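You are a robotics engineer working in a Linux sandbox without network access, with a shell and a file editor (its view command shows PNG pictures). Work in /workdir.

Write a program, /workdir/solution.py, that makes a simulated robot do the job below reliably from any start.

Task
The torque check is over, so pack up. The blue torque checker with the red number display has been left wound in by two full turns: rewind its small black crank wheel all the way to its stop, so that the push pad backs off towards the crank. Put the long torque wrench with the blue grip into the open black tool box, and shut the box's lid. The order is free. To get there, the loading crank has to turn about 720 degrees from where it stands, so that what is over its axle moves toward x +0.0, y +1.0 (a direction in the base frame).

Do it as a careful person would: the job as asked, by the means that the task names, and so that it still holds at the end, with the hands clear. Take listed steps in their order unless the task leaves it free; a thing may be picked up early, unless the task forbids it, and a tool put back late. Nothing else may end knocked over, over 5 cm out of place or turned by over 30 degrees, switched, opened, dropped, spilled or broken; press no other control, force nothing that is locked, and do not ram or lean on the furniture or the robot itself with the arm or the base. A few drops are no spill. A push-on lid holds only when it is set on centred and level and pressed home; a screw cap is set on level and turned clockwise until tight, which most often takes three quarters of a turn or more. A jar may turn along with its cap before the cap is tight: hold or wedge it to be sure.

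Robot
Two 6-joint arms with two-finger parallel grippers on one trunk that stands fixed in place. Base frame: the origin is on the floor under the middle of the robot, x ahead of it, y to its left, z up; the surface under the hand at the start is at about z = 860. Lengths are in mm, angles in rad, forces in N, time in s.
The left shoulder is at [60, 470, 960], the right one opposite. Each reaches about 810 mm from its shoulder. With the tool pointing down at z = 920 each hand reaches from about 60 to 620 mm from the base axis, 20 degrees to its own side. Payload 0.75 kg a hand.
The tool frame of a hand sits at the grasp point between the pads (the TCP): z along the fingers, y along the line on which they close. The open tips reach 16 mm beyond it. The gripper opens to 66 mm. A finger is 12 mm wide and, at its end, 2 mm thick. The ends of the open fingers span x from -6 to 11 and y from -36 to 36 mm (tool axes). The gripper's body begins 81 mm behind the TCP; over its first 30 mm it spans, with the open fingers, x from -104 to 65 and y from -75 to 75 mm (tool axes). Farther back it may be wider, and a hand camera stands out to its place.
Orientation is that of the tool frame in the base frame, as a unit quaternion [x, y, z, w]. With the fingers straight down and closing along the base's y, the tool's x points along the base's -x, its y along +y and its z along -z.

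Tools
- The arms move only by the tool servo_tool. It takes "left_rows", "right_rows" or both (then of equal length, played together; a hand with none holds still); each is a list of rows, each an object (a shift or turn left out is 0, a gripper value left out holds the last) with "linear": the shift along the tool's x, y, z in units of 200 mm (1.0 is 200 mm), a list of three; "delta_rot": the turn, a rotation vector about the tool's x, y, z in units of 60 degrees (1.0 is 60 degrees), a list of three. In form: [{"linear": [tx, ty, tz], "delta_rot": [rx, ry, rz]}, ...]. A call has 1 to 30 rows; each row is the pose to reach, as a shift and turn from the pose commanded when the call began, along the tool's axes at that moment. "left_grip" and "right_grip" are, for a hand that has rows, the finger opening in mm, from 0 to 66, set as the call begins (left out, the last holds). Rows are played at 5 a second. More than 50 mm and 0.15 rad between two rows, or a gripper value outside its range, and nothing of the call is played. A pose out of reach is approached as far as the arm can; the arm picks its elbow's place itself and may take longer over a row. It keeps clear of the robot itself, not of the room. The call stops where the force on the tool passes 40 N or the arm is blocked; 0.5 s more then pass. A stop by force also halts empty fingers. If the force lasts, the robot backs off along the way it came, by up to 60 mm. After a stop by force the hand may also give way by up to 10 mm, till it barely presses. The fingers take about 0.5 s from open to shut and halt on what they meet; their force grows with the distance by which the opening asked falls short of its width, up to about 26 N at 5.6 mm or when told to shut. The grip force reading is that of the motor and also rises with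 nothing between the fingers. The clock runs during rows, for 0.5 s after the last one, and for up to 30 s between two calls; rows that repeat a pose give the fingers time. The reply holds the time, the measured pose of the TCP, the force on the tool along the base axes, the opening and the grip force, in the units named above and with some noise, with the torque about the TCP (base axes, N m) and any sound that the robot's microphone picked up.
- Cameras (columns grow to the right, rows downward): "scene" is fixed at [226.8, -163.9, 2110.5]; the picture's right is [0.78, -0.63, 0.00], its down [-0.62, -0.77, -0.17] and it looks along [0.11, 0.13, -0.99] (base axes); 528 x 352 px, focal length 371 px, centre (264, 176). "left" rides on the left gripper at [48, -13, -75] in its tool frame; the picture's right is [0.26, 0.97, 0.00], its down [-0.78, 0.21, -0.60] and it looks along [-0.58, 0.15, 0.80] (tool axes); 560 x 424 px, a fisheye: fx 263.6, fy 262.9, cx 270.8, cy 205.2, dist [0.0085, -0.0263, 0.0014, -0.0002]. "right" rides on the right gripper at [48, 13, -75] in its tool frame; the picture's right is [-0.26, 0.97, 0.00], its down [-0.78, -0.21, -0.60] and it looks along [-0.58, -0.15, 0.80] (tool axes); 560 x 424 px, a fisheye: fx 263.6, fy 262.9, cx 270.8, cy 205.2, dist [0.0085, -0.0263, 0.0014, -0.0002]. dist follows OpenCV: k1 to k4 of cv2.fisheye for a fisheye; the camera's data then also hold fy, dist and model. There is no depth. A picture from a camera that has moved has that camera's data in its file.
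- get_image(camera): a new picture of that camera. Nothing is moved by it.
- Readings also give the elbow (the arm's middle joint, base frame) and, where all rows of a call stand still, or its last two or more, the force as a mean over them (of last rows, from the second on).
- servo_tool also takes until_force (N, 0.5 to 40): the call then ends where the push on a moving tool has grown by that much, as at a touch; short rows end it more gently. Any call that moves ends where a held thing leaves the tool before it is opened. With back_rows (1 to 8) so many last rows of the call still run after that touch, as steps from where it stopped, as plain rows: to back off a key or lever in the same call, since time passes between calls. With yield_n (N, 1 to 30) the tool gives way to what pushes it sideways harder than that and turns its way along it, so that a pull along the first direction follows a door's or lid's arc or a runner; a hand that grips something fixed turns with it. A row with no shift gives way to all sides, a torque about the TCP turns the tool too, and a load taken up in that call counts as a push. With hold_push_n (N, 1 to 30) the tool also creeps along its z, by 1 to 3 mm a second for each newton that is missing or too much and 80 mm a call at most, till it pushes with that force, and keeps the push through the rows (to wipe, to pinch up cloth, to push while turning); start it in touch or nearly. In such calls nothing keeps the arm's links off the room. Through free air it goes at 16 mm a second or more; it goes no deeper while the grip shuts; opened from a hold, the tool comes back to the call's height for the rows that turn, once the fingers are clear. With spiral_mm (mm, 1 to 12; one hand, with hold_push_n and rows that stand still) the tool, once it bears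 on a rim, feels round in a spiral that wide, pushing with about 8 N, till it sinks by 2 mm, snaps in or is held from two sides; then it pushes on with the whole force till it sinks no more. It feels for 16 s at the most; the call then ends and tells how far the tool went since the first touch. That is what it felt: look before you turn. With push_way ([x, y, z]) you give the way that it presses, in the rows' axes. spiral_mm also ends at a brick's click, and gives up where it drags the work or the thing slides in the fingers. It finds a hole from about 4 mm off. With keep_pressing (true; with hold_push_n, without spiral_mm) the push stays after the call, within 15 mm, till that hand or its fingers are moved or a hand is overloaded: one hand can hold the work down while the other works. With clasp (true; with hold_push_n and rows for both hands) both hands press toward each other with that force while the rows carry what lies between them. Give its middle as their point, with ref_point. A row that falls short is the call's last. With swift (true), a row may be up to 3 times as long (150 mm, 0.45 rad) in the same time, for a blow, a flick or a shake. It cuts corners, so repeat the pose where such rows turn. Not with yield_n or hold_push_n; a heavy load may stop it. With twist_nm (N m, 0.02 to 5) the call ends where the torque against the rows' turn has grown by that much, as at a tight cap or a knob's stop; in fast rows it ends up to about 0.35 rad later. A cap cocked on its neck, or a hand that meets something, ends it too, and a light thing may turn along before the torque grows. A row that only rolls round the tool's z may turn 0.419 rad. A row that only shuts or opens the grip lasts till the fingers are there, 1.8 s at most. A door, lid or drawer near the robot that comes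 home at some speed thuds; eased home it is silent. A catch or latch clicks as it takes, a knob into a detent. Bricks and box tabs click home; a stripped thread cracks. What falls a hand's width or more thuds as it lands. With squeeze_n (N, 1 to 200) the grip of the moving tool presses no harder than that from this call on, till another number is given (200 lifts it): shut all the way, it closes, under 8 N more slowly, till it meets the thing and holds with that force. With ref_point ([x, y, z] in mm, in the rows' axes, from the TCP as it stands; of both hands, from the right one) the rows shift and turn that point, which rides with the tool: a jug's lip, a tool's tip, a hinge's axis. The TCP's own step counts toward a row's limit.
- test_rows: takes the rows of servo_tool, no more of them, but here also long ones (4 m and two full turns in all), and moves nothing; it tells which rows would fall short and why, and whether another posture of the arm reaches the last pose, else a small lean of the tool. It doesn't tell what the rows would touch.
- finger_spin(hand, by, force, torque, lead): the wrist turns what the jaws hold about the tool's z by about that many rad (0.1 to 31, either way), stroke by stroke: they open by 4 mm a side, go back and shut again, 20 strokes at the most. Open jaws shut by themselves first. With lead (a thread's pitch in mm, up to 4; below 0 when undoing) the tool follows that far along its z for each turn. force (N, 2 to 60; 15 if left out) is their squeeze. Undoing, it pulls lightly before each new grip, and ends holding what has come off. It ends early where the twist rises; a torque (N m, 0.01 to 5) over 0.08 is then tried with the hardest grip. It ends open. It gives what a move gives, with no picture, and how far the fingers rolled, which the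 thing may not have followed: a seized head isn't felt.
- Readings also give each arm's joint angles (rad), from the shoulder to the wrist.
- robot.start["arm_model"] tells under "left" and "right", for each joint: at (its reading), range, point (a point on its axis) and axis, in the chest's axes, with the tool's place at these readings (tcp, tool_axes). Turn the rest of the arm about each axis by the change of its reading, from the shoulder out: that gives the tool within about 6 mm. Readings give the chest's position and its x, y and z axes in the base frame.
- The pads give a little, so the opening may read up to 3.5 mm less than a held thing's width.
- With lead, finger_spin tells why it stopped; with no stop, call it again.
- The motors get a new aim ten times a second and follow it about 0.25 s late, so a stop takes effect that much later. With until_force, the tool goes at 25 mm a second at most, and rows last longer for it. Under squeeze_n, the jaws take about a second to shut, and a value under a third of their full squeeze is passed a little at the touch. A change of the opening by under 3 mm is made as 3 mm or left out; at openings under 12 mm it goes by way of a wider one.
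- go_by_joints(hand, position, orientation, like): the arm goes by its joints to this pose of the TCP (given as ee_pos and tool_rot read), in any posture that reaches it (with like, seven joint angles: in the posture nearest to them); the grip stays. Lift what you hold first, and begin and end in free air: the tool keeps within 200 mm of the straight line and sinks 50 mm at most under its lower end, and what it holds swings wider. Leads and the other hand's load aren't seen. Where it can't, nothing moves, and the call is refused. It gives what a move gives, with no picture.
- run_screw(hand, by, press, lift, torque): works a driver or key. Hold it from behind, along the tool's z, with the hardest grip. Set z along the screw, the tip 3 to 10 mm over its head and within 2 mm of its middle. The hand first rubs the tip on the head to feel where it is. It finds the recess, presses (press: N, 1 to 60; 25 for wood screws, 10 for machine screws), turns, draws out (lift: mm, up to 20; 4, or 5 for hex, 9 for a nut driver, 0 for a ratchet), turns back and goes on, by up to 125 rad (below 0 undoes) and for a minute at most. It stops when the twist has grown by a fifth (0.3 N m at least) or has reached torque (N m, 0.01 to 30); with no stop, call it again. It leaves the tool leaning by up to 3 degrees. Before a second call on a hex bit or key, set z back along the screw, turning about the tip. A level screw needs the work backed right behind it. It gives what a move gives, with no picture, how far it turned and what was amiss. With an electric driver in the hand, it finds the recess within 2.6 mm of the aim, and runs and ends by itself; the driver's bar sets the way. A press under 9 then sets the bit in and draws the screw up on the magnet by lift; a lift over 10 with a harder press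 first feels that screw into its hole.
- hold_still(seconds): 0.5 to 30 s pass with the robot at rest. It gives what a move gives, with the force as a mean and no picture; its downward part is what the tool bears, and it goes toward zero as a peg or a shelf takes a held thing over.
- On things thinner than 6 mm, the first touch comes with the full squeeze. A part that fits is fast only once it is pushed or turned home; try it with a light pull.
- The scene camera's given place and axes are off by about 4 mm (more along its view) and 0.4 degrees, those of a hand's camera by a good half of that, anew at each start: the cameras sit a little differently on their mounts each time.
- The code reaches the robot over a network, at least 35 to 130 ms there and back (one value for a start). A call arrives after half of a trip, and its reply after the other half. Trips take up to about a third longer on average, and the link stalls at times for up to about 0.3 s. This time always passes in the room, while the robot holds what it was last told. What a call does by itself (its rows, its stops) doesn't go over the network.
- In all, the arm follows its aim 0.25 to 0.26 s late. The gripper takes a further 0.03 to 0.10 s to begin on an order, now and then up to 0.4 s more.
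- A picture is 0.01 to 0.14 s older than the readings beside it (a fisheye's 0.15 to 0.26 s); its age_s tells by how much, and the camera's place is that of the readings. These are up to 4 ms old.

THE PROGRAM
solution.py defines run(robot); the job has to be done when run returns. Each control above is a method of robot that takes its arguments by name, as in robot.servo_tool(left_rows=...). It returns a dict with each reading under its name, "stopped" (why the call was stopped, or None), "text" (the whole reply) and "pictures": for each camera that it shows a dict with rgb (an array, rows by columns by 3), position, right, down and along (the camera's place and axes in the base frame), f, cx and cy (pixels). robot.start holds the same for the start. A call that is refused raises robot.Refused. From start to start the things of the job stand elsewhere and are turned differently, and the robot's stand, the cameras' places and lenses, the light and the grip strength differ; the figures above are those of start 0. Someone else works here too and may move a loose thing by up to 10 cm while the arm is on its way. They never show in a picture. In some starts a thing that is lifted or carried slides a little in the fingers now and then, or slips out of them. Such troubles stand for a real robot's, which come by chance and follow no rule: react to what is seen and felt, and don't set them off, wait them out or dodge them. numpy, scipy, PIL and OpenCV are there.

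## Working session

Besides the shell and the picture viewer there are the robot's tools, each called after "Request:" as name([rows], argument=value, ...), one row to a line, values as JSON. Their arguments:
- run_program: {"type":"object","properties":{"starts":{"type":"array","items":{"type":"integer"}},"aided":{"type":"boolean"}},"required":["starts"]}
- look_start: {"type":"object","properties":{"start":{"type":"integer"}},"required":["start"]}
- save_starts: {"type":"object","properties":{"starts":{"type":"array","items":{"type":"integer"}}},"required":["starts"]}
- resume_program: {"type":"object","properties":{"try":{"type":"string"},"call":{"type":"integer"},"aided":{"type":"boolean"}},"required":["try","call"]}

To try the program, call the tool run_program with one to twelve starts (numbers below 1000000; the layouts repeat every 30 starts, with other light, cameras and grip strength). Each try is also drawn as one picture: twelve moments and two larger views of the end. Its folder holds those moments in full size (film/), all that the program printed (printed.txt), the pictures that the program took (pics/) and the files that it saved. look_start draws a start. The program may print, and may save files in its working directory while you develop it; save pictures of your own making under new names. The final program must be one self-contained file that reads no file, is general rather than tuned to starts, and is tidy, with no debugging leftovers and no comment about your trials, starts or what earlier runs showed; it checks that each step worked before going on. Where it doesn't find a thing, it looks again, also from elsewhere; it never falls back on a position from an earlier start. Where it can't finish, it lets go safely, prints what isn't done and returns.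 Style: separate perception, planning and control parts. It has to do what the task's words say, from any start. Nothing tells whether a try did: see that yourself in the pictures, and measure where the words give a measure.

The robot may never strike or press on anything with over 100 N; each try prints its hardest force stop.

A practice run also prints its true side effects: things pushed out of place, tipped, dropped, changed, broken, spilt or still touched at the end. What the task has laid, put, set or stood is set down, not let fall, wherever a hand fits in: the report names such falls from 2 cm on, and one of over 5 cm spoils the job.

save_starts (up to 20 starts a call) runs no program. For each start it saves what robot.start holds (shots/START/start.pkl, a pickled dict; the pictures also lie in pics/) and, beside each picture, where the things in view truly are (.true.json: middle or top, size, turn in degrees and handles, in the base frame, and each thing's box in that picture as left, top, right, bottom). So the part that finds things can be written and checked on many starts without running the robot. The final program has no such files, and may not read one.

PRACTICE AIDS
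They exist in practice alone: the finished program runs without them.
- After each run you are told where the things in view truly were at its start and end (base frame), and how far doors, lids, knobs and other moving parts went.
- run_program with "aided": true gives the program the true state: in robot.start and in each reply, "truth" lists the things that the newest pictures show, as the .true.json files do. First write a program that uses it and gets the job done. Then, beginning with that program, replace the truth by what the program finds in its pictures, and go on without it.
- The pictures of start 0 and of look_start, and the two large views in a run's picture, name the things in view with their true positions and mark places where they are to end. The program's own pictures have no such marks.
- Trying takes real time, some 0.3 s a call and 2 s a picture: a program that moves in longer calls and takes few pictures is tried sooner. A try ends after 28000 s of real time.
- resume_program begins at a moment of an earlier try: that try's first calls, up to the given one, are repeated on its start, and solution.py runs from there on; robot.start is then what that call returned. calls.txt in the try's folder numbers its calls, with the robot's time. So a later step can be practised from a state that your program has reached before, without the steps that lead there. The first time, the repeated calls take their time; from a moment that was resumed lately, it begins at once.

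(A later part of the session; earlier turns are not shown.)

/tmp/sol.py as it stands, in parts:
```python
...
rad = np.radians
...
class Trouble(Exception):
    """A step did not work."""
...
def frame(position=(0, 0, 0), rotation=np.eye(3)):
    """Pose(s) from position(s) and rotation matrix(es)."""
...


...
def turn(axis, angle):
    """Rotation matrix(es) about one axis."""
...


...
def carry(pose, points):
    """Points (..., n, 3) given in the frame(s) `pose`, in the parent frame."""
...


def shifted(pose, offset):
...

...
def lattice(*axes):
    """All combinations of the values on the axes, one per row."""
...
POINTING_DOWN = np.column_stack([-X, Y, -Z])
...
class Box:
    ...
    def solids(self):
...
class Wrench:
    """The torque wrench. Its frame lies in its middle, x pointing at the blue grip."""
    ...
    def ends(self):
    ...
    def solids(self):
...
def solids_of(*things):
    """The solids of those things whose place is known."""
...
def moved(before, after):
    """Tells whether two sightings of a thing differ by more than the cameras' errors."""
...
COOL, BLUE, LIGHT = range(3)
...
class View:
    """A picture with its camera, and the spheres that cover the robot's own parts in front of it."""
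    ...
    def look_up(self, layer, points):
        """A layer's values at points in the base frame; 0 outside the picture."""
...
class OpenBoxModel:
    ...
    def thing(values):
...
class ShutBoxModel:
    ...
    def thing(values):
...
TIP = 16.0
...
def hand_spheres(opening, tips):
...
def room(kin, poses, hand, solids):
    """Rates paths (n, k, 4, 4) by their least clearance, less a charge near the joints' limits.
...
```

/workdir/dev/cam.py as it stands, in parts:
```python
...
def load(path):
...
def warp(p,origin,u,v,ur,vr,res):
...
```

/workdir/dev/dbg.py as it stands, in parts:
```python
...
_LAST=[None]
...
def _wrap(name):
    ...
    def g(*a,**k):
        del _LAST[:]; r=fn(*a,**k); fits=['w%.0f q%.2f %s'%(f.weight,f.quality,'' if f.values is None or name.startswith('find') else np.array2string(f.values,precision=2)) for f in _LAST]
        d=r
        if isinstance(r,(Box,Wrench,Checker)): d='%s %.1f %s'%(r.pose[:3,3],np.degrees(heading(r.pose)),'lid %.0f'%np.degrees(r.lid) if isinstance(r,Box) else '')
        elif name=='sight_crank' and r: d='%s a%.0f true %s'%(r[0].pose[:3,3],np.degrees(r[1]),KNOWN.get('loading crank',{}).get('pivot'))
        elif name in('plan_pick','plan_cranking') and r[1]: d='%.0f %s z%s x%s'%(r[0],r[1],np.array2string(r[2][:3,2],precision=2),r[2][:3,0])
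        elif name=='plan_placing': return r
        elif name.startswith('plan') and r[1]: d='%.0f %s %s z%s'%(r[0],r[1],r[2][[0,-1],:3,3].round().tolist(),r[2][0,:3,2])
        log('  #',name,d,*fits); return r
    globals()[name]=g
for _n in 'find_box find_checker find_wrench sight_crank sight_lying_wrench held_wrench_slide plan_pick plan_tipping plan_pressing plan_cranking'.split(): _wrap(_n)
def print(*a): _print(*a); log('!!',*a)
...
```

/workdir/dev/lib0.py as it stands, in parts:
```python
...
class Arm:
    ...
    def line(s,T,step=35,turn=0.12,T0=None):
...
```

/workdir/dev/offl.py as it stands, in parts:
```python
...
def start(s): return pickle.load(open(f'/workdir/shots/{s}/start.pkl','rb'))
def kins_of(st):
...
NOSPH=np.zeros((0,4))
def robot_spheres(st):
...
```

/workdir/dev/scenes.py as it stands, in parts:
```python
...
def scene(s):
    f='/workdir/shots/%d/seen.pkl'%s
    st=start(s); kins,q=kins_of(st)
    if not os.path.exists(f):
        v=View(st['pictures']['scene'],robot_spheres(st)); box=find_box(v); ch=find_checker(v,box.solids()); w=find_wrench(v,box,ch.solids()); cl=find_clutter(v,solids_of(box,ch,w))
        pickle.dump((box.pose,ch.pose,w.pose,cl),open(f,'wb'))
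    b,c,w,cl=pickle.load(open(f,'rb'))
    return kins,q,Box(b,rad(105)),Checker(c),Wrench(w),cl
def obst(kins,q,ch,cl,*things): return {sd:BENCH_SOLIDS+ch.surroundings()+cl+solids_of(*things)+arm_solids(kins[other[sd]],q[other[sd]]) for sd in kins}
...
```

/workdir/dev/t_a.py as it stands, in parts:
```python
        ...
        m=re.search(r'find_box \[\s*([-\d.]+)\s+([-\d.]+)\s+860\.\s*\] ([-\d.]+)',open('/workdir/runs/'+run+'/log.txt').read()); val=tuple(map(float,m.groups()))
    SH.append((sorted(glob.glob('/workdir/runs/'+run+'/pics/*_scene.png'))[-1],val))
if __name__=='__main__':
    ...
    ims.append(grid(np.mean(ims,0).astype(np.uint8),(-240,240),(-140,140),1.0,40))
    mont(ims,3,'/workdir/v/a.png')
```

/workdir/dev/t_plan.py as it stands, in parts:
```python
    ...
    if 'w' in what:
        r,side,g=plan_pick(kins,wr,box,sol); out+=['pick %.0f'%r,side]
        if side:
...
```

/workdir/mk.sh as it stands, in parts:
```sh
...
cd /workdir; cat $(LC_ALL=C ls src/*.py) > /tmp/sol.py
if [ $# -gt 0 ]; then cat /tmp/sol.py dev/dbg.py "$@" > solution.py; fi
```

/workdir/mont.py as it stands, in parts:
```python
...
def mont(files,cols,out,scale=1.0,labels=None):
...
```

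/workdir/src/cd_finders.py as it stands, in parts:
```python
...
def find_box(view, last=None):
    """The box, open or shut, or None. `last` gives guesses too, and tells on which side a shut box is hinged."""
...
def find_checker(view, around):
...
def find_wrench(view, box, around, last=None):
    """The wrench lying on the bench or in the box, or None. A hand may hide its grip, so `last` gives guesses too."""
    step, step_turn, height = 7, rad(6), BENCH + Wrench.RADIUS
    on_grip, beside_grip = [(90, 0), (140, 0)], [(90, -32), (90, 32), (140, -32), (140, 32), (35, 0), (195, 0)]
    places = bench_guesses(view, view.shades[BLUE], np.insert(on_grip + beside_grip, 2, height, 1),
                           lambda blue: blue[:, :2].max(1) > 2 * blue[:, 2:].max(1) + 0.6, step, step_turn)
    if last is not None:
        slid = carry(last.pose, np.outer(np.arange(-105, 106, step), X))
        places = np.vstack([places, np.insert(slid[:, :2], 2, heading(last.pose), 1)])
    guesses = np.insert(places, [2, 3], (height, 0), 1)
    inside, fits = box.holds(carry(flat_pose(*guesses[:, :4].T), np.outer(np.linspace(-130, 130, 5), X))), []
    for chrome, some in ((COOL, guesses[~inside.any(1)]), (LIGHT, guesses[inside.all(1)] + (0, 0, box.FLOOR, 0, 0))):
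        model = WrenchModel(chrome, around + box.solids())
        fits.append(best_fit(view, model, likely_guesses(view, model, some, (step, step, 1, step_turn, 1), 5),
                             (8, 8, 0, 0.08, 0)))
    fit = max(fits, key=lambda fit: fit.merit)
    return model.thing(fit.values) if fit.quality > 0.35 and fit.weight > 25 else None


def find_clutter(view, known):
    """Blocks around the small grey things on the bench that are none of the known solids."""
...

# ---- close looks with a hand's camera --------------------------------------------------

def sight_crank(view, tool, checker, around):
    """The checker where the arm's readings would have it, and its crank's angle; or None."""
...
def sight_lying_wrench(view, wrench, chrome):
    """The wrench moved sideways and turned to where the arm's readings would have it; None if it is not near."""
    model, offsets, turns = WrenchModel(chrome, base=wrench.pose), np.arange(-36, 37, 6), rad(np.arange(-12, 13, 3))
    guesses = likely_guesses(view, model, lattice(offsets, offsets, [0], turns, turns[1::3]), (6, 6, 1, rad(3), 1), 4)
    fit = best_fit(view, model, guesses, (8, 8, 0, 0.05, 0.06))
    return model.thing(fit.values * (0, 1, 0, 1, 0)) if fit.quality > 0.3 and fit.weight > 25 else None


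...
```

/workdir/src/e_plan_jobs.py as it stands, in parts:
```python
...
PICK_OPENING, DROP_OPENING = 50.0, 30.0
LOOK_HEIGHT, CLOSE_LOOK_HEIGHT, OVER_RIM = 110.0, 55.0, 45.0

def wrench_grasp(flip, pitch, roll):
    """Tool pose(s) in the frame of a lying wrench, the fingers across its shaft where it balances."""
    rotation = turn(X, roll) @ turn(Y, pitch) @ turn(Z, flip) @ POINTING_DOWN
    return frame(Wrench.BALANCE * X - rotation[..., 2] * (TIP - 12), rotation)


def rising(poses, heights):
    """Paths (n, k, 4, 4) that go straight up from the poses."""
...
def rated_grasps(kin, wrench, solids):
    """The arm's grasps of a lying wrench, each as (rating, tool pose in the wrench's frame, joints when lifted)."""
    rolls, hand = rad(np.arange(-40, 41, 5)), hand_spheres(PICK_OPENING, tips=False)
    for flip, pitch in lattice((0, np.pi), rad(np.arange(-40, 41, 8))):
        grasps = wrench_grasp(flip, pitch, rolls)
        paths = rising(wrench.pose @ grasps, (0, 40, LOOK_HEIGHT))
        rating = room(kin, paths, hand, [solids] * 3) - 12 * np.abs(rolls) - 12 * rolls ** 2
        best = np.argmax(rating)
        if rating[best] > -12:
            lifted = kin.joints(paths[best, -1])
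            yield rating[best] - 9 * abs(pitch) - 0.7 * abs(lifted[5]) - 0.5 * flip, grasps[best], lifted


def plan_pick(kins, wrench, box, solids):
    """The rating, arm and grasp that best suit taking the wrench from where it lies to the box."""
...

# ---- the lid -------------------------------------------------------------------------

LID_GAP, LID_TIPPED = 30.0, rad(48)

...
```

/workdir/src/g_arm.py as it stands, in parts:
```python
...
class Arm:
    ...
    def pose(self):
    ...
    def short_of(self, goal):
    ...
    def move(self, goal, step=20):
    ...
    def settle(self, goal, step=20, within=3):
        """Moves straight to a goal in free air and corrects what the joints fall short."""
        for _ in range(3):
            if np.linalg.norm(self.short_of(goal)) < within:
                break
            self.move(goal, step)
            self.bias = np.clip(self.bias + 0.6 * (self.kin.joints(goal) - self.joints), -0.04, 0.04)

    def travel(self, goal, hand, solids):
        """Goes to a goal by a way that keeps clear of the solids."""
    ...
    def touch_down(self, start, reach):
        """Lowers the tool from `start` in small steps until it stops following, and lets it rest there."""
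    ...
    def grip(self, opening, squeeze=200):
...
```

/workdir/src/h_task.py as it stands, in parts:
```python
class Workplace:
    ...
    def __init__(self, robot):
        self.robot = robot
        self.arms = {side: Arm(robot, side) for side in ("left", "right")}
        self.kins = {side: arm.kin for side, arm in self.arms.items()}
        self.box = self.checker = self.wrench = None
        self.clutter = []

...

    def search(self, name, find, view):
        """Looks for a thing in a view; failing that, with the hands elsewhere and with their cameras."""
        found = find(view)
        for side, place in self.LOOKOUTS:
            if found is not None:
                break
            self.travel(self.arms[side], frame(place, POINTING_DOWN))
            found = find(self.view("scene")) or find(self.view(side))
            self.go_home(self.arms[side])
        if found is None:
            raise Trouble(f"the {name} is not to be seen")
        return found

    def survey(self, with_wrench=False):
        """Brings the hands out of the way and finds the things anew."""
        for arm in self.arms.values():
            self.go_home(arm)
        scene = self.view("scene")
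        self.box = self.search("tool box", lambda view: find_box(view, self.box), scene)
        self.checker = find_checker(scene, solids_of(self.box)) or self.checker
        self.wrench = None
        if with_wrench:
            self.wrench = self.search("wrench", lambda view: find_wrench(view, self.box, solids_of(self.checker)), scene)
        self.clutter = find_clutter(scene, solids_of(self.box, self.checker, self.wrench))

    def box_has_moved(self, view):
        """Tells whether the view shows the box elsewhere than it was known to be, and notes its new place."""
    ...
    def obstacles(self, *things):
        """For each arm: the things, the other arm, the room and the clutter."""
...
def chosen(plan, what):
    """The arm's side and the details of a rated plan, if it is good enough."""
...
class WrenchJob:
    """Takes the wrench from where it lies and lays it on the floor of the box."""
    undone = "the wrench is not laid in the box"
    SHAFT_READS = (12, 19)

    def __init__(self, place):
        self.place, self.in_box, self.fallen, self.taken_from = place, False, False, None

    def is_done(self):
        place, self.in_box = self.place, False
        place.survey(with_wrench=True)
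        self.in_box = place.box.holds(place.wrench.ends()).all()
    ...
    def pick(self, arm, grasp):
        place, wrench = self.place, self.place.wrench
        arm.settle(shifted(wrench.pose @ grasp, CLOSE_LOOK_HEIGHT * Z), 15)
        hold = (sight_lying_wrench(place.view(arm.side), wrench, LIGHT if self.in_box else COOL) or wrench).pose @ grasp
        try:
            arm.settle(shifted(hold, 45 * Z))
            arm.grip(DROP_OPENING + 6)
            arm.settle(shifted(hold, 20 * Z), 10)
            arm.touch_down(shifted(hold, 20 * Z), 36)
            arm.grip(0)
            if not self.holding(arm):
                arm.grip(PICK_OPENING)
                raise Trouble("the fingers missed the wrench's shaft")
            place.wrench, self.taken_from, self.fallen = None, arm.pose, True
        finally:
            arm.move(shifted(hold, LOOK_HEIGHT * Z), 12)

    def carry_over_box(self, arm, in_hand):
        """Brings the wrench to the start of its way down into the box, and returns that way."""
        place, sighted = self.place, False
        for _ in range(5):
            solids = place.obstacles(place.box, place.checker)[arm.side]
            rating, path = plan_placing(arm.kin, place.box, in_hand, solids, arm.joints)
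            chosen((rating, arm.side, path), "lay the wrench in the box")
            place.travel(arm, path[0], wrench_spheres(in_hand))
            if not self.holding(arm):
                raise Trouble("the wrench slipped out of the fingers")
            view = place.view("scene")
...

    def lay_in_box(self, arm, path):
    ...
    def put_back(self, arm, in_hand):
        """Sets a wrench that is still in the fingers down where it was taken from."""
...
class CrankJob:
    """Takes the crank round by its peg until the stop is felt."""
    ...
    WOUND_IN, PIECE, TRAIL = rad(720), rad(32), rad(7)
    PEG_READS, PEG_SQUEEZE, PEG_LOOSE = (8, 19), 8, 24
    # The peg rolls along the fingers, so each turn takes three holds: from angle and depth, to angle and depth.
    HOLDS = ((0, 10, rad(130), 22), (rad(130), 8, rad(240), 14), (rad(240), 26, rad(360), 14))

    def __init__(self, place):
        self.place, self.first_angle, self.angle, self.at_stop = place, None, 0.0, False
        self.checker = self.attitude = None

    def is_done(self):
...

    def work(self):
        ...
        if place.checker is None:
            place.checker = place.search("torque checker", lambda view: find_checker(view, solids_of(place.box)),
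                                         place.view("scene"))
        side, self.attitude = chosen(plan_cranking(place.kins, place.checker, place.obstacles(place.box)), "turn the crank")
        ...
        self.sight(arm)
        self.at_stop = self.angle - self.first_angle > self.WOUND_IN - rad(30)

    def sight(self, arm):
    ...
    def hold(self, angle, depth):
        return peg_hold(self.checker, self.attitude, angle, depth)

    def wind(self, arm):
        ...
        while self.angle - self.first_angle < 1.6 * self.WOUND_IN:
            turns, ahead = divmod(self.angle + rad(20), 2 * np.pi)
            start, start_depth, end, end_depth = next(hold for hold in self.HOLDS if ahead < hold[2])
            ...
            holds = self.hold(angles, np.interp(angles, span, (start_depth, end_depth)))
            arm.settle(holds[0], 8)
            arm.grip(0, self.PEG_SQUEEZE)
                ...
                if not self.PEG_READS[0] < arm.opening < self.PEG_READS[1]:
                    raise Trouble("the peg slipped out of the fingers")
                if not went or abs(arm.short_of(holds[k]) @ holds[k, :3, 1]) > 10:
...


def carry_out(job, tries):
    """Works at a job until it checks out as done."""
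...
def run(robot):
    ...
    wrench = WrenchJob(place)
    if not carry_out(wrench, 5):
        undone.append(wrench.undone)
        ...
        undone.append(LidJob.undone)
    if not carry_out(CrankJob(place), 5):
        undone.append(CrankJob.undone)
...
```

```bash
cd /workdir; python - <<'E'
p='src/cd_finders.py'; s=open(p).read()
s=s.replace('''        slid = carry(last.pose, np.outer(np.arange(-105, 106, step), X))
''','''        slid = carry(last.pose, lattice(*[np.arange(-105, 106, step)] * 2, [0]))
''')
s=s.replace('''

# ---- close looks''','''

def free_slides(view, wrench):
    """The shifts by which the lying wrench can slide over bare wood."""
    red, green, blue = np.moveaxis(cv2.blur(view.picture["rgb"], (2, 2)).astype(float), -1, 0)
    wood = (blue < 0.8 * red) & (green > 0.45 * (red + blue))
    size = np.array([Wrench.HALF_LENGTH, Wrench.RADIUS]) + 6
    footprint = lattice(np.linspace(-size[0], size[0], 30), np.linspace(-size[1], size[1], 4), [0])
    distance, bearing = lattice((45, 90), rad(np.arange(0, 360, 30))).T
    shifts = distance[:, None] * (turn(Z, bearing) @ X)
    swept = footprint + np.multiply.outer(np.linspace(0.1, 1, 10), shifts)[:, :, None]
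    free = view.look_up(wood, carry(wrench.pose, swept)) | (np.abs(swept[..., :2]) < size + 3).all(-1)
    return shifts[(~free).sum((0, 2)) <= 3] @ wrench.pose[:3, :3].T


# ---- close looks''')
s=s.replace('''    """The wrench moved sideways and turned to where the arm's readings would have it; None if it is not near."""''','''    """The wrench moved sideways and turned to where the arm's readings would have it, or None."""''')
s=s.replace('''    return model.thing(fit.values * (0, 1, 0, 1, 0)) if fit.quality > 0.3 and fit.weight > 25 else None''','''    near = fit.quality > 0.3 and fit.weight > 25 and np.abs(fit.values[:2]).max() < 32
    return model.thing(fit.values * (0, 1, 0, 1, 0)) if near else None''')
open(p,'w').write(s)

p='src/e_plan_jobs.py'; s=open(p).read()
s=s.replace('''def wrench_grasp(flip, pitch, roll):
    """Tool pose(s) in the frame of a lying wrench, the fingers across its shaft where it balances."""
    rotation = turn(X, roll) @ turn(Y, pitch) @ turn(Z, flip) @ POINTING_DOWN
    return frame(Wrench.BALANCE * X - rotation[..., 2] * (TIP - 12), rotation)
''','''def wrench_grasp(flip, pitch, roll, along=Wrench.BALANCE):
    """Tool pose(s) in the frame of a lying wrench, the fingers across it."""
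    rotation = turn(X, roll) @ turn(Y, pitch) @ turn(Z, flip) @ POINTING_DOWN
    return frame(np.multiply.outer(along, X) - rotation[..., 2] * (TIP - 12), rotation)


def awkwardness(pitch, roll):
    return 9 * np.abs(pitch) + 12 * np.abs(roll) + 12 * roll ** 2
''')
s=s.replace("[solids] * 3) - 12 * np.abs(rolls) - 12 * rolls ** 2","[solids] * 3) - awkwardness(pitch, rolls)").replace("if rating[best] > -12:","if rating[best] > -18:").replace("rating[best] - 9 * abs(pitch) - 0.7","rating[best] - 0.7")
s=s.replace('''

# ---- the lid''','''

def plan_sliding(kins, wrench, box, solids, shifts):
    """The rating, arm, and grasp and shift that best slide the wrench out of a tight spot, to be picked up there."""
    along, flip, pitch, roll = lattice((-120, -80, -40, 0, 40, 90, 140), (0, np.pi), rad(np.arange(-40, 41, 20)),
                                       rad(np.arange(-36, 37, 9))).T
    grasps, hand = wrench_grasp(flip, pitch, roll, along), hand_spheres(PICK_OPENING, tips=False)
    plans = [(-np.inf, None, None)]
    for shift in shifts:
        later = plan_pick(kins, Wrench(shifted(wrench.pose, shift)), box, solids)[0]
        holds = wrench.pose @ grasps
        paths = np.concatenate([rising(holds, (LOOK_HEIGHT, 40, 0)), rising(shifted(holds, shift), (0, 60))], 1)
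        for side, kin in kins.items():
            sliding = room(kin, paths, hand, [solids[side]] * 5) - awkwardness(pitch, roll) - 0.03 * np.abs(along)
            rating = 0.6 * min(sliding.max(), later) + 0.2 * (sliding.max() + later)
            plans.append((rating, side, (grasps[np.argmax(sliding)], shift)))
    return max(plans, key=lambda plan: plan[0])


# ---- the lid''')
open(p,'w').write(s)

p='src/g_arm.py'; s=open(p).read()
s=s.replace('''            self.move(goal, step)
            self.bias =''','''            self.move(goal, step)
            if np.linalg.norm(self.short_of(goal)) > 20:
                raise Trouble(f"the {self.side} arm is held back")
            self.bias =''')
open(p,'w').write(s)

p='src/h_task.py'; s=open(p).read()
s=s.replace("self.box = self.checker = self.wrench = None\n","self.scene = self.box = self.checker = self.wrench = None\n")
s=s.replace('''    def search(self, name, find, view):
        """Looks for a thing in a view; failing that, with the hands elsewhere and with their cameras."""
        found = find(view)''','''    def search(self, name, find):
        """Looks for a thing in the scene; failing that, with the hands elsewhere and with their cameras."""
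        found = find(self.scene)''')
s=s.replace('''        scene = self.view("scene")
        self.box = self.search("tool box", lambda view: find_box(view, self.box), scene)
        self.checker = find_checker(scene, solids_of(self.box)) or self.checker
        self.wrench = None
        if with_wrench:
            self.wrench = self.search("wrench", lambda view: find_wrench(view, self.box, solids_of(self.checker)), scene)
        self.clutter = find_clutter(scene, solids_of''','''        self.scene = self.view("scene")
        self.box = self.search("tool box", lambda view: find_box(view, self.box))
        self.checker = find_checker(self.scene, solids_of(self.box)) or self.checker
        self.wrench = None
        if with_wrench:
            self.wrench = self.search("wrench", lambda view: find_wrench(view, self.box, solids_of(self.checker)))
        self.clutter = find_clutter(self.scene, solids_of''')
s=s.replace('''find_checker(view, solids_of(place.box)),
                                         place.view("scene"))''','''find_checker(view, solids_of(place.box)))''')
a=s.index("    SHAFT_READS = (12, 19)"); b=s.index("    def carry_over_box")
s=s[:a]+'''    SHAFT_READS, TIGHT = (12, 19), 6

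    def __init__(self, place):
        self.place, self.taken_from = place, None
        self.in_box = self.unset = self.doubted = False

    def is_done(self):
        place, self.in_box = self.place, False
        place.survey(with_wrench=True)
        self.in_box = place.box.holds(place.wrench.ends()).all()
        return self.in_box and not self.unset

    def work(self):
        place = self.place
        if not place.box.is_open:
            raise Trouble("the lid of the box is not open")
        setting = place.kins, place.wrench, place.box, place.obstacles(place.box, place.checker)
        picking = plan_pick(*setting)
        if picking[0] < self.TIGHT and not self.in_box:
            sliding = plan_sliding(*setting, free_slides(place.scene, place.wrench))
            if sliding[0] > picking[0] + 5:
                side, (grasp, shift) = chosen(sliding, "slide the wrench clear")
                return self.slide(place.arms[side], grasp, shift)
        side, grasp = chosen(picking, "move the wrench")
        return self.transfer(place.arms[side], grasp)

    def slide(self, arm, grasp, shift):
        self.take(arm, grasp)
        try:
            arm.move(shifted(arm.pose, 3 * Z))
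            arm.move(shifted(arm.pose, shift), 6)
        finally:
            arm.grip(DROP_OPENING + 10)
            arm.move(shifted(arm.pose, 60 * Z), 12)

    def transfer(self, arm, grasp):
        self.take(arm, grasp)
        in_hand, self.taken_from = np.linalg.inv(grasp), arm.pose
        self.unset = self.unset or self.holding(arm)
        try:
            if not self.holding(arm):
                arm.grip(PICK_OPENING)
            arm.move(shifted(self.taken_from, LOOK_HEIGHT * Z), 12)
            self.check_hold(arm)
            self.lay_in_box(arm, self.carry_over_box(arm, in_hand))
        finally:
            if self.holding(arm):
                self.put_back(arm, in_hand)

    def holding(self, arm):
        return self.SHAFT_READS[0] < arm.opening < self.SHAFT_READS[1]

    def check_hold(self, arm):
        if not self.holding(arm):
            raise Trouble("the wrench's shaft is not in the fingers")

    def check_still(self):
        """Makes sure that nobody has moved the wrench or the box. The arm may hide it, so it is doubted only once."""
        place = self.place
        view = place.view("scene")
        if place.box_has_moved(view):
            raise Trouble("the box has been moved")
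        seen = find_wrench(view, place.box, solids_of(place.checker), place.wrench)
        if moved(place.wrench, seen) if seen else not self.doubted:
            self.doubted = seen is None
            raise Trouble("the wrench is not where it was")

    def take(self, arm, grasp):
        """Comes down on the wrench, feels for the ground it lies on, and shuts the fingers."""
        place, wrench = self.place, self.place.wrench
        arm.grip(PICK_OPENING)
        place.travel(arm, shifted(wrench.pose @ grasp, LOOK_HEIGHT * Z))
        self.check_still()
        arm.settle(shifted(wrench.pose @ grasp, CLOSE_LOOK_HEIGHT * Z), 15)
        self.check_still()
        hold = (sight_lying_wrench(place.view(arm.side), wrench, LIGHT if self.in_box else COOL) or wrench).pose @ grasp
        arm.settle(shifted(hold, 45 * Z))
        arm.grip(DROP_OPENING + 10)
        arm.move(shifted(hold, 22 * Z), 8)
        arm.touch_down(shifted(hold, 22 * Z), 36)
        arm.grip(DROP_OPENING - 3)
        arm.touch_down(arm.pose, 8)
        arm.grip(0)
        place.wrench = None

'''+s[b:]
s=s.replace('''            if not self.holding(arm):
                raise Trouble("the wrench slipped out of the fingers")
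            view =''','''            self.check_hold(arm)
            view =''').replace('''        if not self.holding(arm):
            raise Trouble("the wrench slipped out of the fingers")
        arm.grip(opening)
        self.fallen = False''','''        self.check_hold(arm)
        arm.grip(opening)
        self.unset = False''')
s=s.replace('''    PEG_READS, PEG_SQUEEZE, PEG_LOOSE = (8, 19), 8, 24
    # The peg rolls along the fingers, so each turn takes three holds: from angle and depth, to angle and depth.
    HOLDS = ((0, 10, rad(130), 22), (rad(130), 8, rad(240), 14), (rad(240), 26, rad(360), 14))
''','''    PEG_READS, PEG_SQUEEZE, PEG_LOOSE = (8, 19), 8, 28
    # The peg rolls along the fingers, so each turn takes three holds, each with the peg's depths at some angles.
    # Round the bottom it is held by the very tips, which would else wedge between it and the bench.
    HOLDS = ((rad([0, 130]), (10, 22)), (rad([130, 185, 240]), (5, 5, 12)), (rad([240, 360]), (25, 14)))
''').replace("        self.checker = self.attitude = None\n","        self.checker, self.attitude, self.deeper = None, None, 0\n")
s=s.replace('''        self.at_stop = self.angle - self.first_angle > self.WOUND_IN - rad(30)
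''','''        self.at_stop = self.angle - self.first_angle > self.WOUND_IN - rad(15)
        self.deeper -= 3
''').replace("self.attitude, angle, depth)","self.attitude, angle, depth + self.deeper)")
a=s.index("            turns, ahead = divmod"); b=s.index("            arm.settle(holds[0], 8)")
s=s[:a]+'''            turns, ahead = divmod(self.angle + rad(15), 2 * np.pi)
            span, depths = next(hold for hold in self.HOLDS if ahead < hold[0][-1])
            span = span + 2 * np.pi * turns
            angles = np.linspace(self.angle, span[-1], 1 + 4 * max(1, round((span[-1] - self.angle) / self.PIECE)))
            holds = self.hold(angles, np.interp(angles, span, depths))
'''+s[b:]
s=s.replace('''                    raise Trouble("the peg slipped''','''                    self.deeper += 3
                    raise Trouble("the peg slipped''')
s=s.replace("carry_out(wrench, 5)","carry_out(wrench, 10)").replace("carry_out(CrankJob(place), 5)","carry_out(CrankJob(place), 8)")
open(p,'w').write(s)
p='dev/dbg.py'; s=open(p).read()
s=s.replace("plan_pick plan_tipping","plan_pick plan_sliding plan_tipping").replace("        elif name=='plan_placing': return r\n","        elif name=='plan_sliding': d='%.0f %s'%(r[0],r[1] and (r[1],r[2][0][:3,3],r[2][0][:3,2],r[2][1]))\n")
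s=s.replace("        del _LAST[:]; r=fn(*a,**k);","        if name=='plan_pick' and traceback.extract_stack()[-2].name=='plan_sliding': return fn(*a,**k)\n        del _LAST[:]; r=fn(*a,**k);")
open(p,'w').write(s)
E
./mk.sh dev/none.py; cd dev; cat > t_d.py <<'E'
from scenes import *
import glob
ims=[]
for s,f in ((9,sorted(glob.glob('/workdir/runs/012_start9/pics/*scene.png'))[-1]),(9,None),(15,None),(8,None),(12,None),(6,None)):
    st=start(s); kins,q=kins_of(st); v=View(load(f) if f else st['pictures']['scene'],robot_spheres(st))
    box=find_box(v); ch=find_checker(v,box.solids()); w=find_wrench(v,box,ch.solids()); cl=find_clutter(v,solids_of(box,ch,w))
    sol=obst(kins,q,ch,cl,box,ch); sh=free_slides(v,w); t=time.time(); r=plan_sliding(kins,w,box,sol,sh)
    print(s,'pick %.0f'%plan_pick(kins,w,box,sol)[0],len(sh),'slide %.0f'%r[0],r[1],r[2] and (r[2][0][:3,3],r[2][0][:3,2],r[2][1]),'t %.0f'%(time.time()-t))
    from cam import warp
    im=warp(v.picture,(0,0,873),X,-Y,(200,760),(-100,700),2.0); c=w.pose[:3,3]
    for d in sh: cv2.line(im,(int((c[0]-200)/2),int((100-c[1])/2)),(int((c[0]+d[0]-200)/2),int((100-c[1]-d[1])/2)),(0,255,0),1)
    ims.append(im)
mont(ims,6,'/workdir/v/a.png')
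v=View(load('/workdir/runs/012_start9/pics/'+sorted(os.listdir('/workdir/runs/012_start9/pics'))[0].replace('left.json','scene.png')),NOSPH)
print([f for f in sorted(os.listdir('/workdir/runs/012_start9/pics')) if 'png' in f][:10])
E
python t_d.py
```

```text
9 pick -inf 12 slide 3 right (array([1.37, 1.16, 3.57]), array([-0.34, -0.29, -0.89]), array([-80.39, -40.46,   0.  ])) t 2
9 pick -4 12 slide 10 right (array([0.  , 1.82, 3.56]), array([ 0.  , -0.45, -0.89]), array([ -3.38, -44.87,   0.  ])) t 2
15 pick 2 9 slide 10 right (array([-40.  ,  -1.24,   3.8 ]), array([ 0.  ,  0.31, -0.95]), array([ -9.77, -43.93,   0.  ])) t 1
8 pick 7 11 slide 14 right (array([40.  ,  0.63,  3.95]), array([ 0.  , -0.16, -0.99]), array([ 18.94, -40.82,   0.  ])) t 1
12 pick 21 6 slide 21 right (array([0., 0., 4.]), array([ 0.,  0., -1.]), array([23.66, 38.28,  0.  ])) t 3
6 pick 11 13 slide 14 right (array([40.,  0.,  4.]), array([ 0.,  0., -1.]), array([ 25.94, -36.77,   0.  ])) t 2
['000_left.png', '000_right.png', '000_scene.png', '001_scene.png', '007_scene.png', '009_right.png', '027_scene.png', '028_scene.png', '029_scene.png', '030_scene.png']
```

View /workdir/v/a.png

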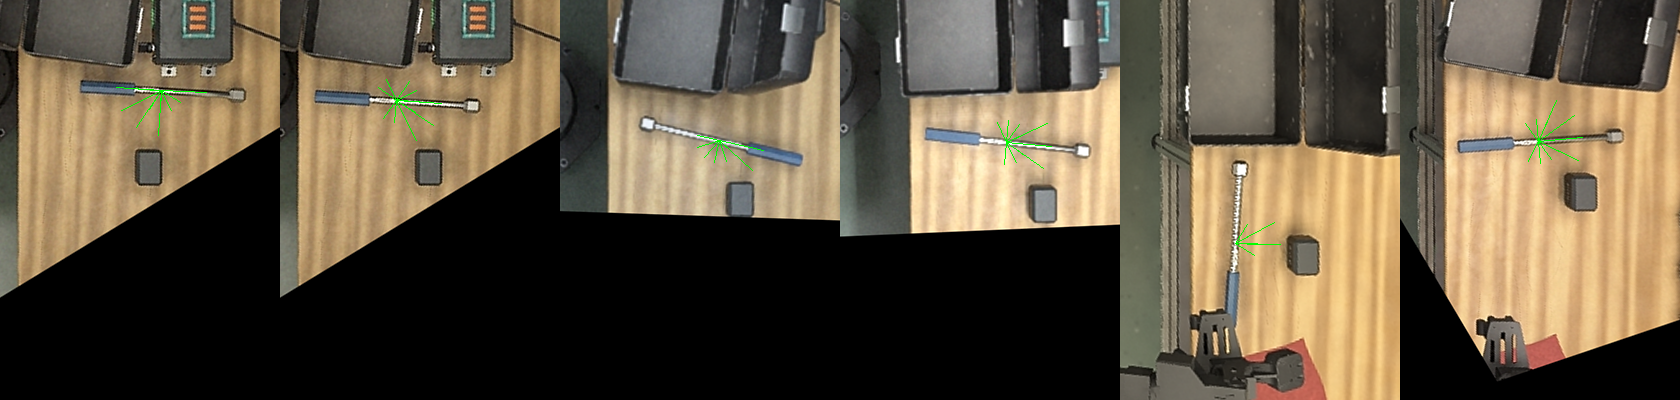

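```bash
cd /workdir && ls && wc -l src/*.py && cat mk.sh && ls runs | tail -20
```

```text
dev
lg.py
mk.sh
mont.py
pics
runs
shots
show_truth.py
solution.py
src
start0
v
   92 src/a_geometry.py
  110 src/b_things.py
  239 src/c_perception.py
  123 src/cc_models.py
  138 src/cd_finders.py
  181 src/d_planning.py
  175 src/e_plan_jobs.py
  117 src/g_arm.py
  366 src/h_task.py
 1541 total
#!/bin/bash
# usage: mk.sh [experiment files...]   builds /tmp/sol.py and solution.py
cd /workdir; cat $(LC_ALL=C ls src/*.py) > /tmp/sol.py
if [ $# -gt 0 ]; then cat /tmp/sol.py dev/dbg.py "$@" > solution.py; fi
004_start0
005_start1
005_start7
006_start0
006_start1
007_start0
007_start5
007_start9
008_start10
008_start7
009_start0
010_start0
011_start0
011_start1
012_start12
012_start2
012_start3
012_start4
012_start5
012_start9
```

```bash
cd /workdir && cat src/h_task.py
```

```text
class Workplace:
    """The two arms, and what the cameras have shown of the bench."""
    LOOKOUTS = (("right", (250, -250, 1235)), ("left", (250, 250, 1235)), ("right", (270, -620, 1170)),
                ("left", (270, 560, 1170)))

    def __init__(self, robot):
        self.robot = robot
        self.arms = {side: Arm(robot, side) for side in ("left", "right")}
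        self.kins = {side: arm.kin for side, arm in self.arms.items()}
        self.scene = self.box = self.checker = self.wrench = None
        self.clutter = []

    @property
    def joints(self):
        return {side: arm.joints for side, arm in self.arms.items()}

    @property
    def clicks(self):
        return sum(arm.clicks for arm in self.arms.values())

    def view(self, camera):
        picture = self.robot.get_image(camera=camera)["pictures"][camera]
        if camera == "scene":
            parts = [arm_spheres(arm.kin, arm.joints, hand_spheres(arm.opening, tips=True)) for arm in self.arms.values()]
            return View(picture, np.vstack([np.column_stack(part) for part in parts]))
        arm = self.arms[camera]
        fingers = finger_spheres(arm.opening)
        return View(picture, np.column_stack([carry(arm.pose, fingers[:, :3]), fingers[:, 3]]))

    def search(self, name, find):
        """Looks for a thing in the scene; failing that, with the hands elsewhere and with their cameras."""
        found = find(self.scene)
        for side, place in self.LOOKOUTS:
            if found is not None:
                break
            self.travel(self.arms[side], frame(place, POINTING_DOWN))
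            found = find(self.view("scene")) or find(self.view(side))
            self.go_home(self.arms[side])
        if found is None:
            raise Trouble(f"the {name} is not to be seen")
        return found

    def survey(self, with_wrench=False):
        """Brings the hands out of the way and finds the things anew."""
        for arm in self.arms.values():
            self.go_home(arm)
        self.scene = self.view("scene")
        self.box = self.search("tool box", lambda view: find_box(view, self.box))
        self.checker = find_checker(self.scene, solids_of(self.box)) or self.checker
        self.wrench = None
        if with_wrench:
            self.wrench = self.search("wrench", lambda view: find_wrench(view, self.box, solids_of(self.checker)))
        self.clutter = find_clutter(self.scene, solids_of(self.box, self.checker, self.wrench))

    def box_has_moved(self, view):
        """Tells whether the view shows the box elsewhere than it was known to be, and notes its new place."""
        seen = find_box(view, self.box)
        if seen is None or seen.is_open != self.box.is_open or not moved(self.box, seen):
            return False
        self.box = seen
        return True

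    def obstacles(self, *things):
        """For each arm: the things, the other arm, the room and the clutter."""
        common = BENCH_SOLIDS + (self.checker.surroundings() if self.checker else []) + self.clutter + solids_of(*things)
        return {side: common + arm_solids(other.kin, other.joints)
                for side, other in zip(self.arms, reversed(self.arms.values()))}

    def travel(self, arm, goal, load=np.empty((0, 4))):
        """Takes an arm to a goal around all that is known; `load` holds the spheres of what it carries."""
        solids = self.obstacles(self.box, self.checker, self.wrench)[arm.side]
        arm.travel(goal, np.vstack([hand_spheres(arm.opening, tips=True), load]), solids)

    def go_home(self, arm):
        if np.linalg.norm(arm.short_of(arm.home)) > 20:
            self.travel(arm, arm.home)


def chosen(plan, what):
    """The arm's side and the details of a rated plan, if it is good enough."""
    rating, side, details = plan
    if rating < -15:
        raise Trouble(f"no hand has the room and reach to {what}")
    return side, details


class WrenchJob:
    """Takes the wrench from where it lies and lays it on the floor of the box."""
    undone = "the wrench is not laid in the box"
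    SHAFT_READS, TIGHT = (12, 19), 6

    def __init__(self, place):
        self.place, self.taken_from = place, None
        self.in_box = self.unset = self.doubted = False

    def is_done(self):
        place, self.in_box = self.place, False
        place.survey(with_wrench=True)
        self.in_box = place.box.holds(place.wrench.ends()).all()
        return self.in_box and not self.unset

    def work(self):
        place = self.place
        if not place.box.is_open:
            raise Trouble("the lid of the box is not open")
        setting = place.kins, place.wrench, place.box, place.obstacles(place.box, place.checker)
        picking = plan_pick(*setting)
        if picking[0] < self.TIGHT and not self.in_box:
            sliding = plan_sliding(*setting, free_slides(place.scene, place.wrench))
            if sliding[0] > picking[0] + 5:
                side, (grasp, shift) = chosen(sliding, "slide the wrench clear")
                return self.slide(place.arms[side], grasp, shift)
        side, grasp = chosen(picking, "move the wrench")
        return self.transfer(place.arms[side], grasp)

    def slide(self, arm, grasp, shift):
        self.take(arm, grasp)
        try:
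            arm.move(shifted(arm.pose, 3 * Z))
            arm.move(shifted(arm.pose, shift), 6)
        finally:
            arm.grip(DROP_OPENING + 10)
            arm.move(shifted(arm.pose, 60 * Z), 12)

    def transfer(self, arm, grasp):
        self.take(arm, grasp)
        in_hand, self.taken_from = np.linalg.inv(grasp), arm.pose
        self.unset = self.unset or self.holding(arm)
        try:
            if not self.holding(arm):
                arm.grip(PICK_OPENING)
            arm.move(shifted(self.taken_from, LOOK_HEIGHT * Z), 12)
            self.check_hold(arm)
            self.lay_in_box(arm, self.carry_over_box(arm, in_hand))
        finally:
            if self.holding(arm):
                self.put_back(arm, in_hand)

    def holding(self, arm):
        return self.SHAFT_READS[0] < arm.opening < self.SHAFT_READS[1]

    def check_hold(self, arm):
        if not self.holding(arm):
            raise Trouble("the wrench's shaft is not in the fingers")

    def check_still(self):
        """Makes sure that nobody has moved the wrench or the box. The arm may hide it, so it is doubted only once."""
        place = self.place
        view = place.view("scene")
        if place.box_has_moved(view):
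            raise Trouble("the box has been moved")
        seen = find_wrench(view, place.box, solids_of(place.checker), place.wrench)
        if moved(place.wrench, seen) if seen else not self.doubted:
            self.doubted = seen is None
            raise Trouble("the wrench is not where it was")

    def take(self, arm, grasp):
        """Comes down on the wrench, feels for the ground it lies on, and shuts the fingers."""
        place, wrench = self.place, self.place.wrench
        arm.grip(PICK_OPENING)
        place.travel(arm, shifted(wrench.pose @ grasp, LOOK_HEIGHT * Z))
        self.check_still()
        arm.settle(shifted(wrench.pose @ grasp, CLOSE_LOOK_HEIGHT * Z), 15)
        self.check_still()
        hold = (sight_lying_wrench(place.view(arm.side), wrench, LIGHT if self.in_box else COOL) or wrench).pose @ grasp
        arm.settle(shifted(hold, 45 * Z))
        arm.grip(DROP_OPENING + 10)
        arm.move(shifted(hold, 22 * Z), 8)
        arm.touch_down(shifted(hold, 22 * Z), 36)
        arm.grip(DROP_OPENING - 3)
        arm.touch_down(arm.pose, 8)
        arm.grip(0)
        place.wrench = None

    def carry_over_box(self, arm, in_hand):
        """Brings the wrench to the start of its way down into the box, and returns that way."""
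        place, sighted = self.place, False
        for _ in range(5):
            solids = place.obstacles(place.box, place.checker)[arm.side]
            rating, path = plan_placing(arm.kin, place.box, in_hand, solids, arm.joints)
            chosen((rating, arm.side, path), "lay the wrench in the box")
            place.travel(arm, path[0], wrench_spheres(in_hand))
            self.check_hold(arm)
            view = place.view("scene")
            if place.box_has_moved(view):
                continue
            slide = held_wrench_slide(view, Wrench(arm.pose @ in_hand), place.box.solids())
            if abs(slide) < (9 if sighted else 4):
                return path
            in_hand, sighted = shifted(in_hand, slide * in_hand[:3, 0]), True
        raise Trouble("the wrench can't be lined up with the box")

    def lay_in_box(self, arm, path):
        way = pose_way(path[:-1], 12, 0.04)
        try:
            arm.follow(way[1:])
            arm.settle(way[-1])
            self.set_down(arm, way[-1], 44, DROP_OPENING)
        finally:
            arm.back_out(way)

    def put_back(self, arm, in_hand):
        """Sets a wrench that is still in the fingers down where it was taken from."""
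        over, near = (shifted(self.taken_from, height * Z) for height in (LOOK_HEIGHT, 20))
        self.place.travel(arm, over, wrench_spheres(in_hand))
        arm.move(near, 12)
        self.set_down(arm, near, 32, PICK_OPENING)
        arm.move(over, 12)

    def set_down(self, arm, start, reach, opening):
        arm.touch_down(start, reach)
        self.check_hold(arm)
        arm.grip(opening)
        self.unset = False


class LidJob:
    """Tips the lid forward and presses it into its catch."""
    undone = "the lid of the box is not shut and latched"

    def __init__(self, place):
        self.place, self.clicks_before = place, place.clicks

    def is_done(self):
        self.place.survey()
        return not self.place.box.is_open and self.place.clicks > self.clicks_before

    def work(self):
        if self.place.box.is_open:
            self.tip()
        else:
            self.press()

    def reach_for(self, planner, what):
        """Plans a stroke on the lid and brings the shut fingers to its start."""
        place = self.place
        side, path = chosen(planner(place.kins, place.joints, place.box, place.obstacles(place.checker)), what)
        arm = place.arms[side]
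        arm.grip(0)
        place.travel(arm, path[0])
        if place.box_has_moved(place.view("scene")):
            raise Trouble("the box has been moved")
        return arm, path

    def tip(self):
        place = self.place
        arm, path = self.reach_for(plan_tipping, "tip the lid")
        way = pose_way(path, 10)
        try:
            arm.follow(way[1:])
        except Trouble:
            arm.back_out(way)
            raise
        place.box = find_box(place.view("scene"), place.box) or replace(place.box, lid=Box.ON_CATCH)

    def press(self):
        arm, (over, on) = self.reach_for(plan_pressing, "press the lid")
        clicks = arm.clicks
        arm.move(shifted(on, 18 * Z), 8)
        for depth in range(-12, 53, 4):
            if not arm.attempt([shifted(on, -depth * Z)]) or arm.clicks > clicks:
                break
        arm.move(over, 12)


class CrankJob:
    """Takes the crank round by its peg until the stop is felt."""
    undone = "the crank is not wound back to its stop"
    WOUND_IN, PIECE, TRAIL = rad(720), rad(32), rad(7)
    PEG_READS, PEG_SQUEEZE, PEG_LOOSE = (8, 19), 8, 28
    # The peg rolls along the fingers, so each turn takes three holds, each with the peg's depths at some angles.
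    # Round the bottom it is held by the very tips, which would else wedge between it and the bench.
    HOLDS = ((rad([0, 130]), (10, 22)), (rad([130, 185, 240]), (5, 5, 12)), (rad([240, 360]), (25, 14)))

    def __init__(self, place):
        self.place, self.first_angle, self.angle, self.at_stop = place, None, 0.0, False
        self.checker, self.attitude, self.deeper = None, None, 0

    def is_done(self):
        self.place.survey()
        return self.at_stop

    def work(self):
        place = self.place
        if place.checker is None:
            place.checker = place.search("torque checker", lambda view: find_checker(view, solids_of(place.box)))
        side, self.attitude = chosen(plan_cranking(place.kins, place.checker, place.obstacles(place.box)), "turn the crank")
        arm = place.arms[side]
        lookout = peg_hold(place.checker, self.attitude, 0, LOOK_DEPTH)
        arm.grip(66)
        place.travel(arm, lookout)
        self.sight(arm)
        arm.grip(self.PEG_LOOSE + 10)
        try:
            arm.settle(self.hold(self.angle, -25))
            self.wind(arm)
        finally:
            arm.relax()
            arm.grip(40)
            arm.move(shifted(arm.pose, -45 * arm.pose[:3, 2]), 10)
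            arm.move(lookout)
        arm.grip(66)
        self.sight(arm)
        self.at_stop = self.angle - self.first_angle > self.WOUND_IN - rad(15)
        self.deeper -= 3

    def sight(self, arm):
        """Measures where the crank is for this posture of the arm, and how it stands."""
        seen = sight_crank(self.place.view(arm.side), arm.pose, self.place.checker, solids_of(self.place.box))
        if seen is None:
            raise Trouble("the hand's camera does not show the crank")
        self.checker, angle = seen
        self.angle += wrap(angle - self.angle)
        if self.first_angle is None:
            self.first_angle = self.angle

    def hold(self, angle, depth):
        return peg_hold(self.checker, self.attitude, angle, depth + self.deeper)

    def wind(self, arm):
        """Turns the crank, hold after hold, until it resists."""
        while self.angle - self.first_angle < 1.6 * self.WOUND_IN:
            turns, ahead = divmod(self.angle + rad(15), 2 * np.pi)
            span, depths = next(hold for hold in self.HOLDS if ahead < hold[0][-1])
            span = span + 2 * np.pi * turns
            angles = np.linspace(self.angle, span[-1], 1 + 4 * max(1, round((span[-1] - self.angle) / self.PIECE)))
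            holds = self.hold(angles, np.interp(angles, span, depths))
            arm.settle(holds[0], 8)
            arm.grip(0, self.PEG_SQUEEZE)
            for k in range(4, len(angles), 4):
                went = arm.attempt(holds[k - 3:k + 1])
                if not self.PEG_READS[0] < arm.opening < self.PEG_READS[1]:
                    self.deeper += 3
                    raise Trouble("the peg slipped out of the fingers")
                if not went or abs(arm.short_of(holds[k]) @ holds[k, :3, 1]) > 10:
                    return
                self.angle = angles[k] - self.TRAIL
            arm.grip(self.PEG_LOOSE)
        raise Trouble("the crank turns on without a stop")


def carry_out(job, tries):
    """Works at a job until it checks out as done."""
    for tries_left in range(tries, -1, -1):
        try:
            if job.is_done():
                return True
            if tries_left:
                job.work()
        except (Trouble, job.place.robot.Refused) as trouble:
            print(f"Trouble: {trouble}")
    return False


def run(robot):
    place, undone = Workplace(robot), []
    wrench = WrenchJob(place)
    if not carry_out(wrench, 10):
        undone.append(wrench.undone)
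    if not (wrench.in_box and carry_out(LidJob(place), 7)):
        undone.append(LidJob.undone)
    if not carry_out(CrankJob(place), 8):
        undone.append(CrankJob.undone)
    print("Not done: " + "; ".join(undone) if undone else "All done.")
```

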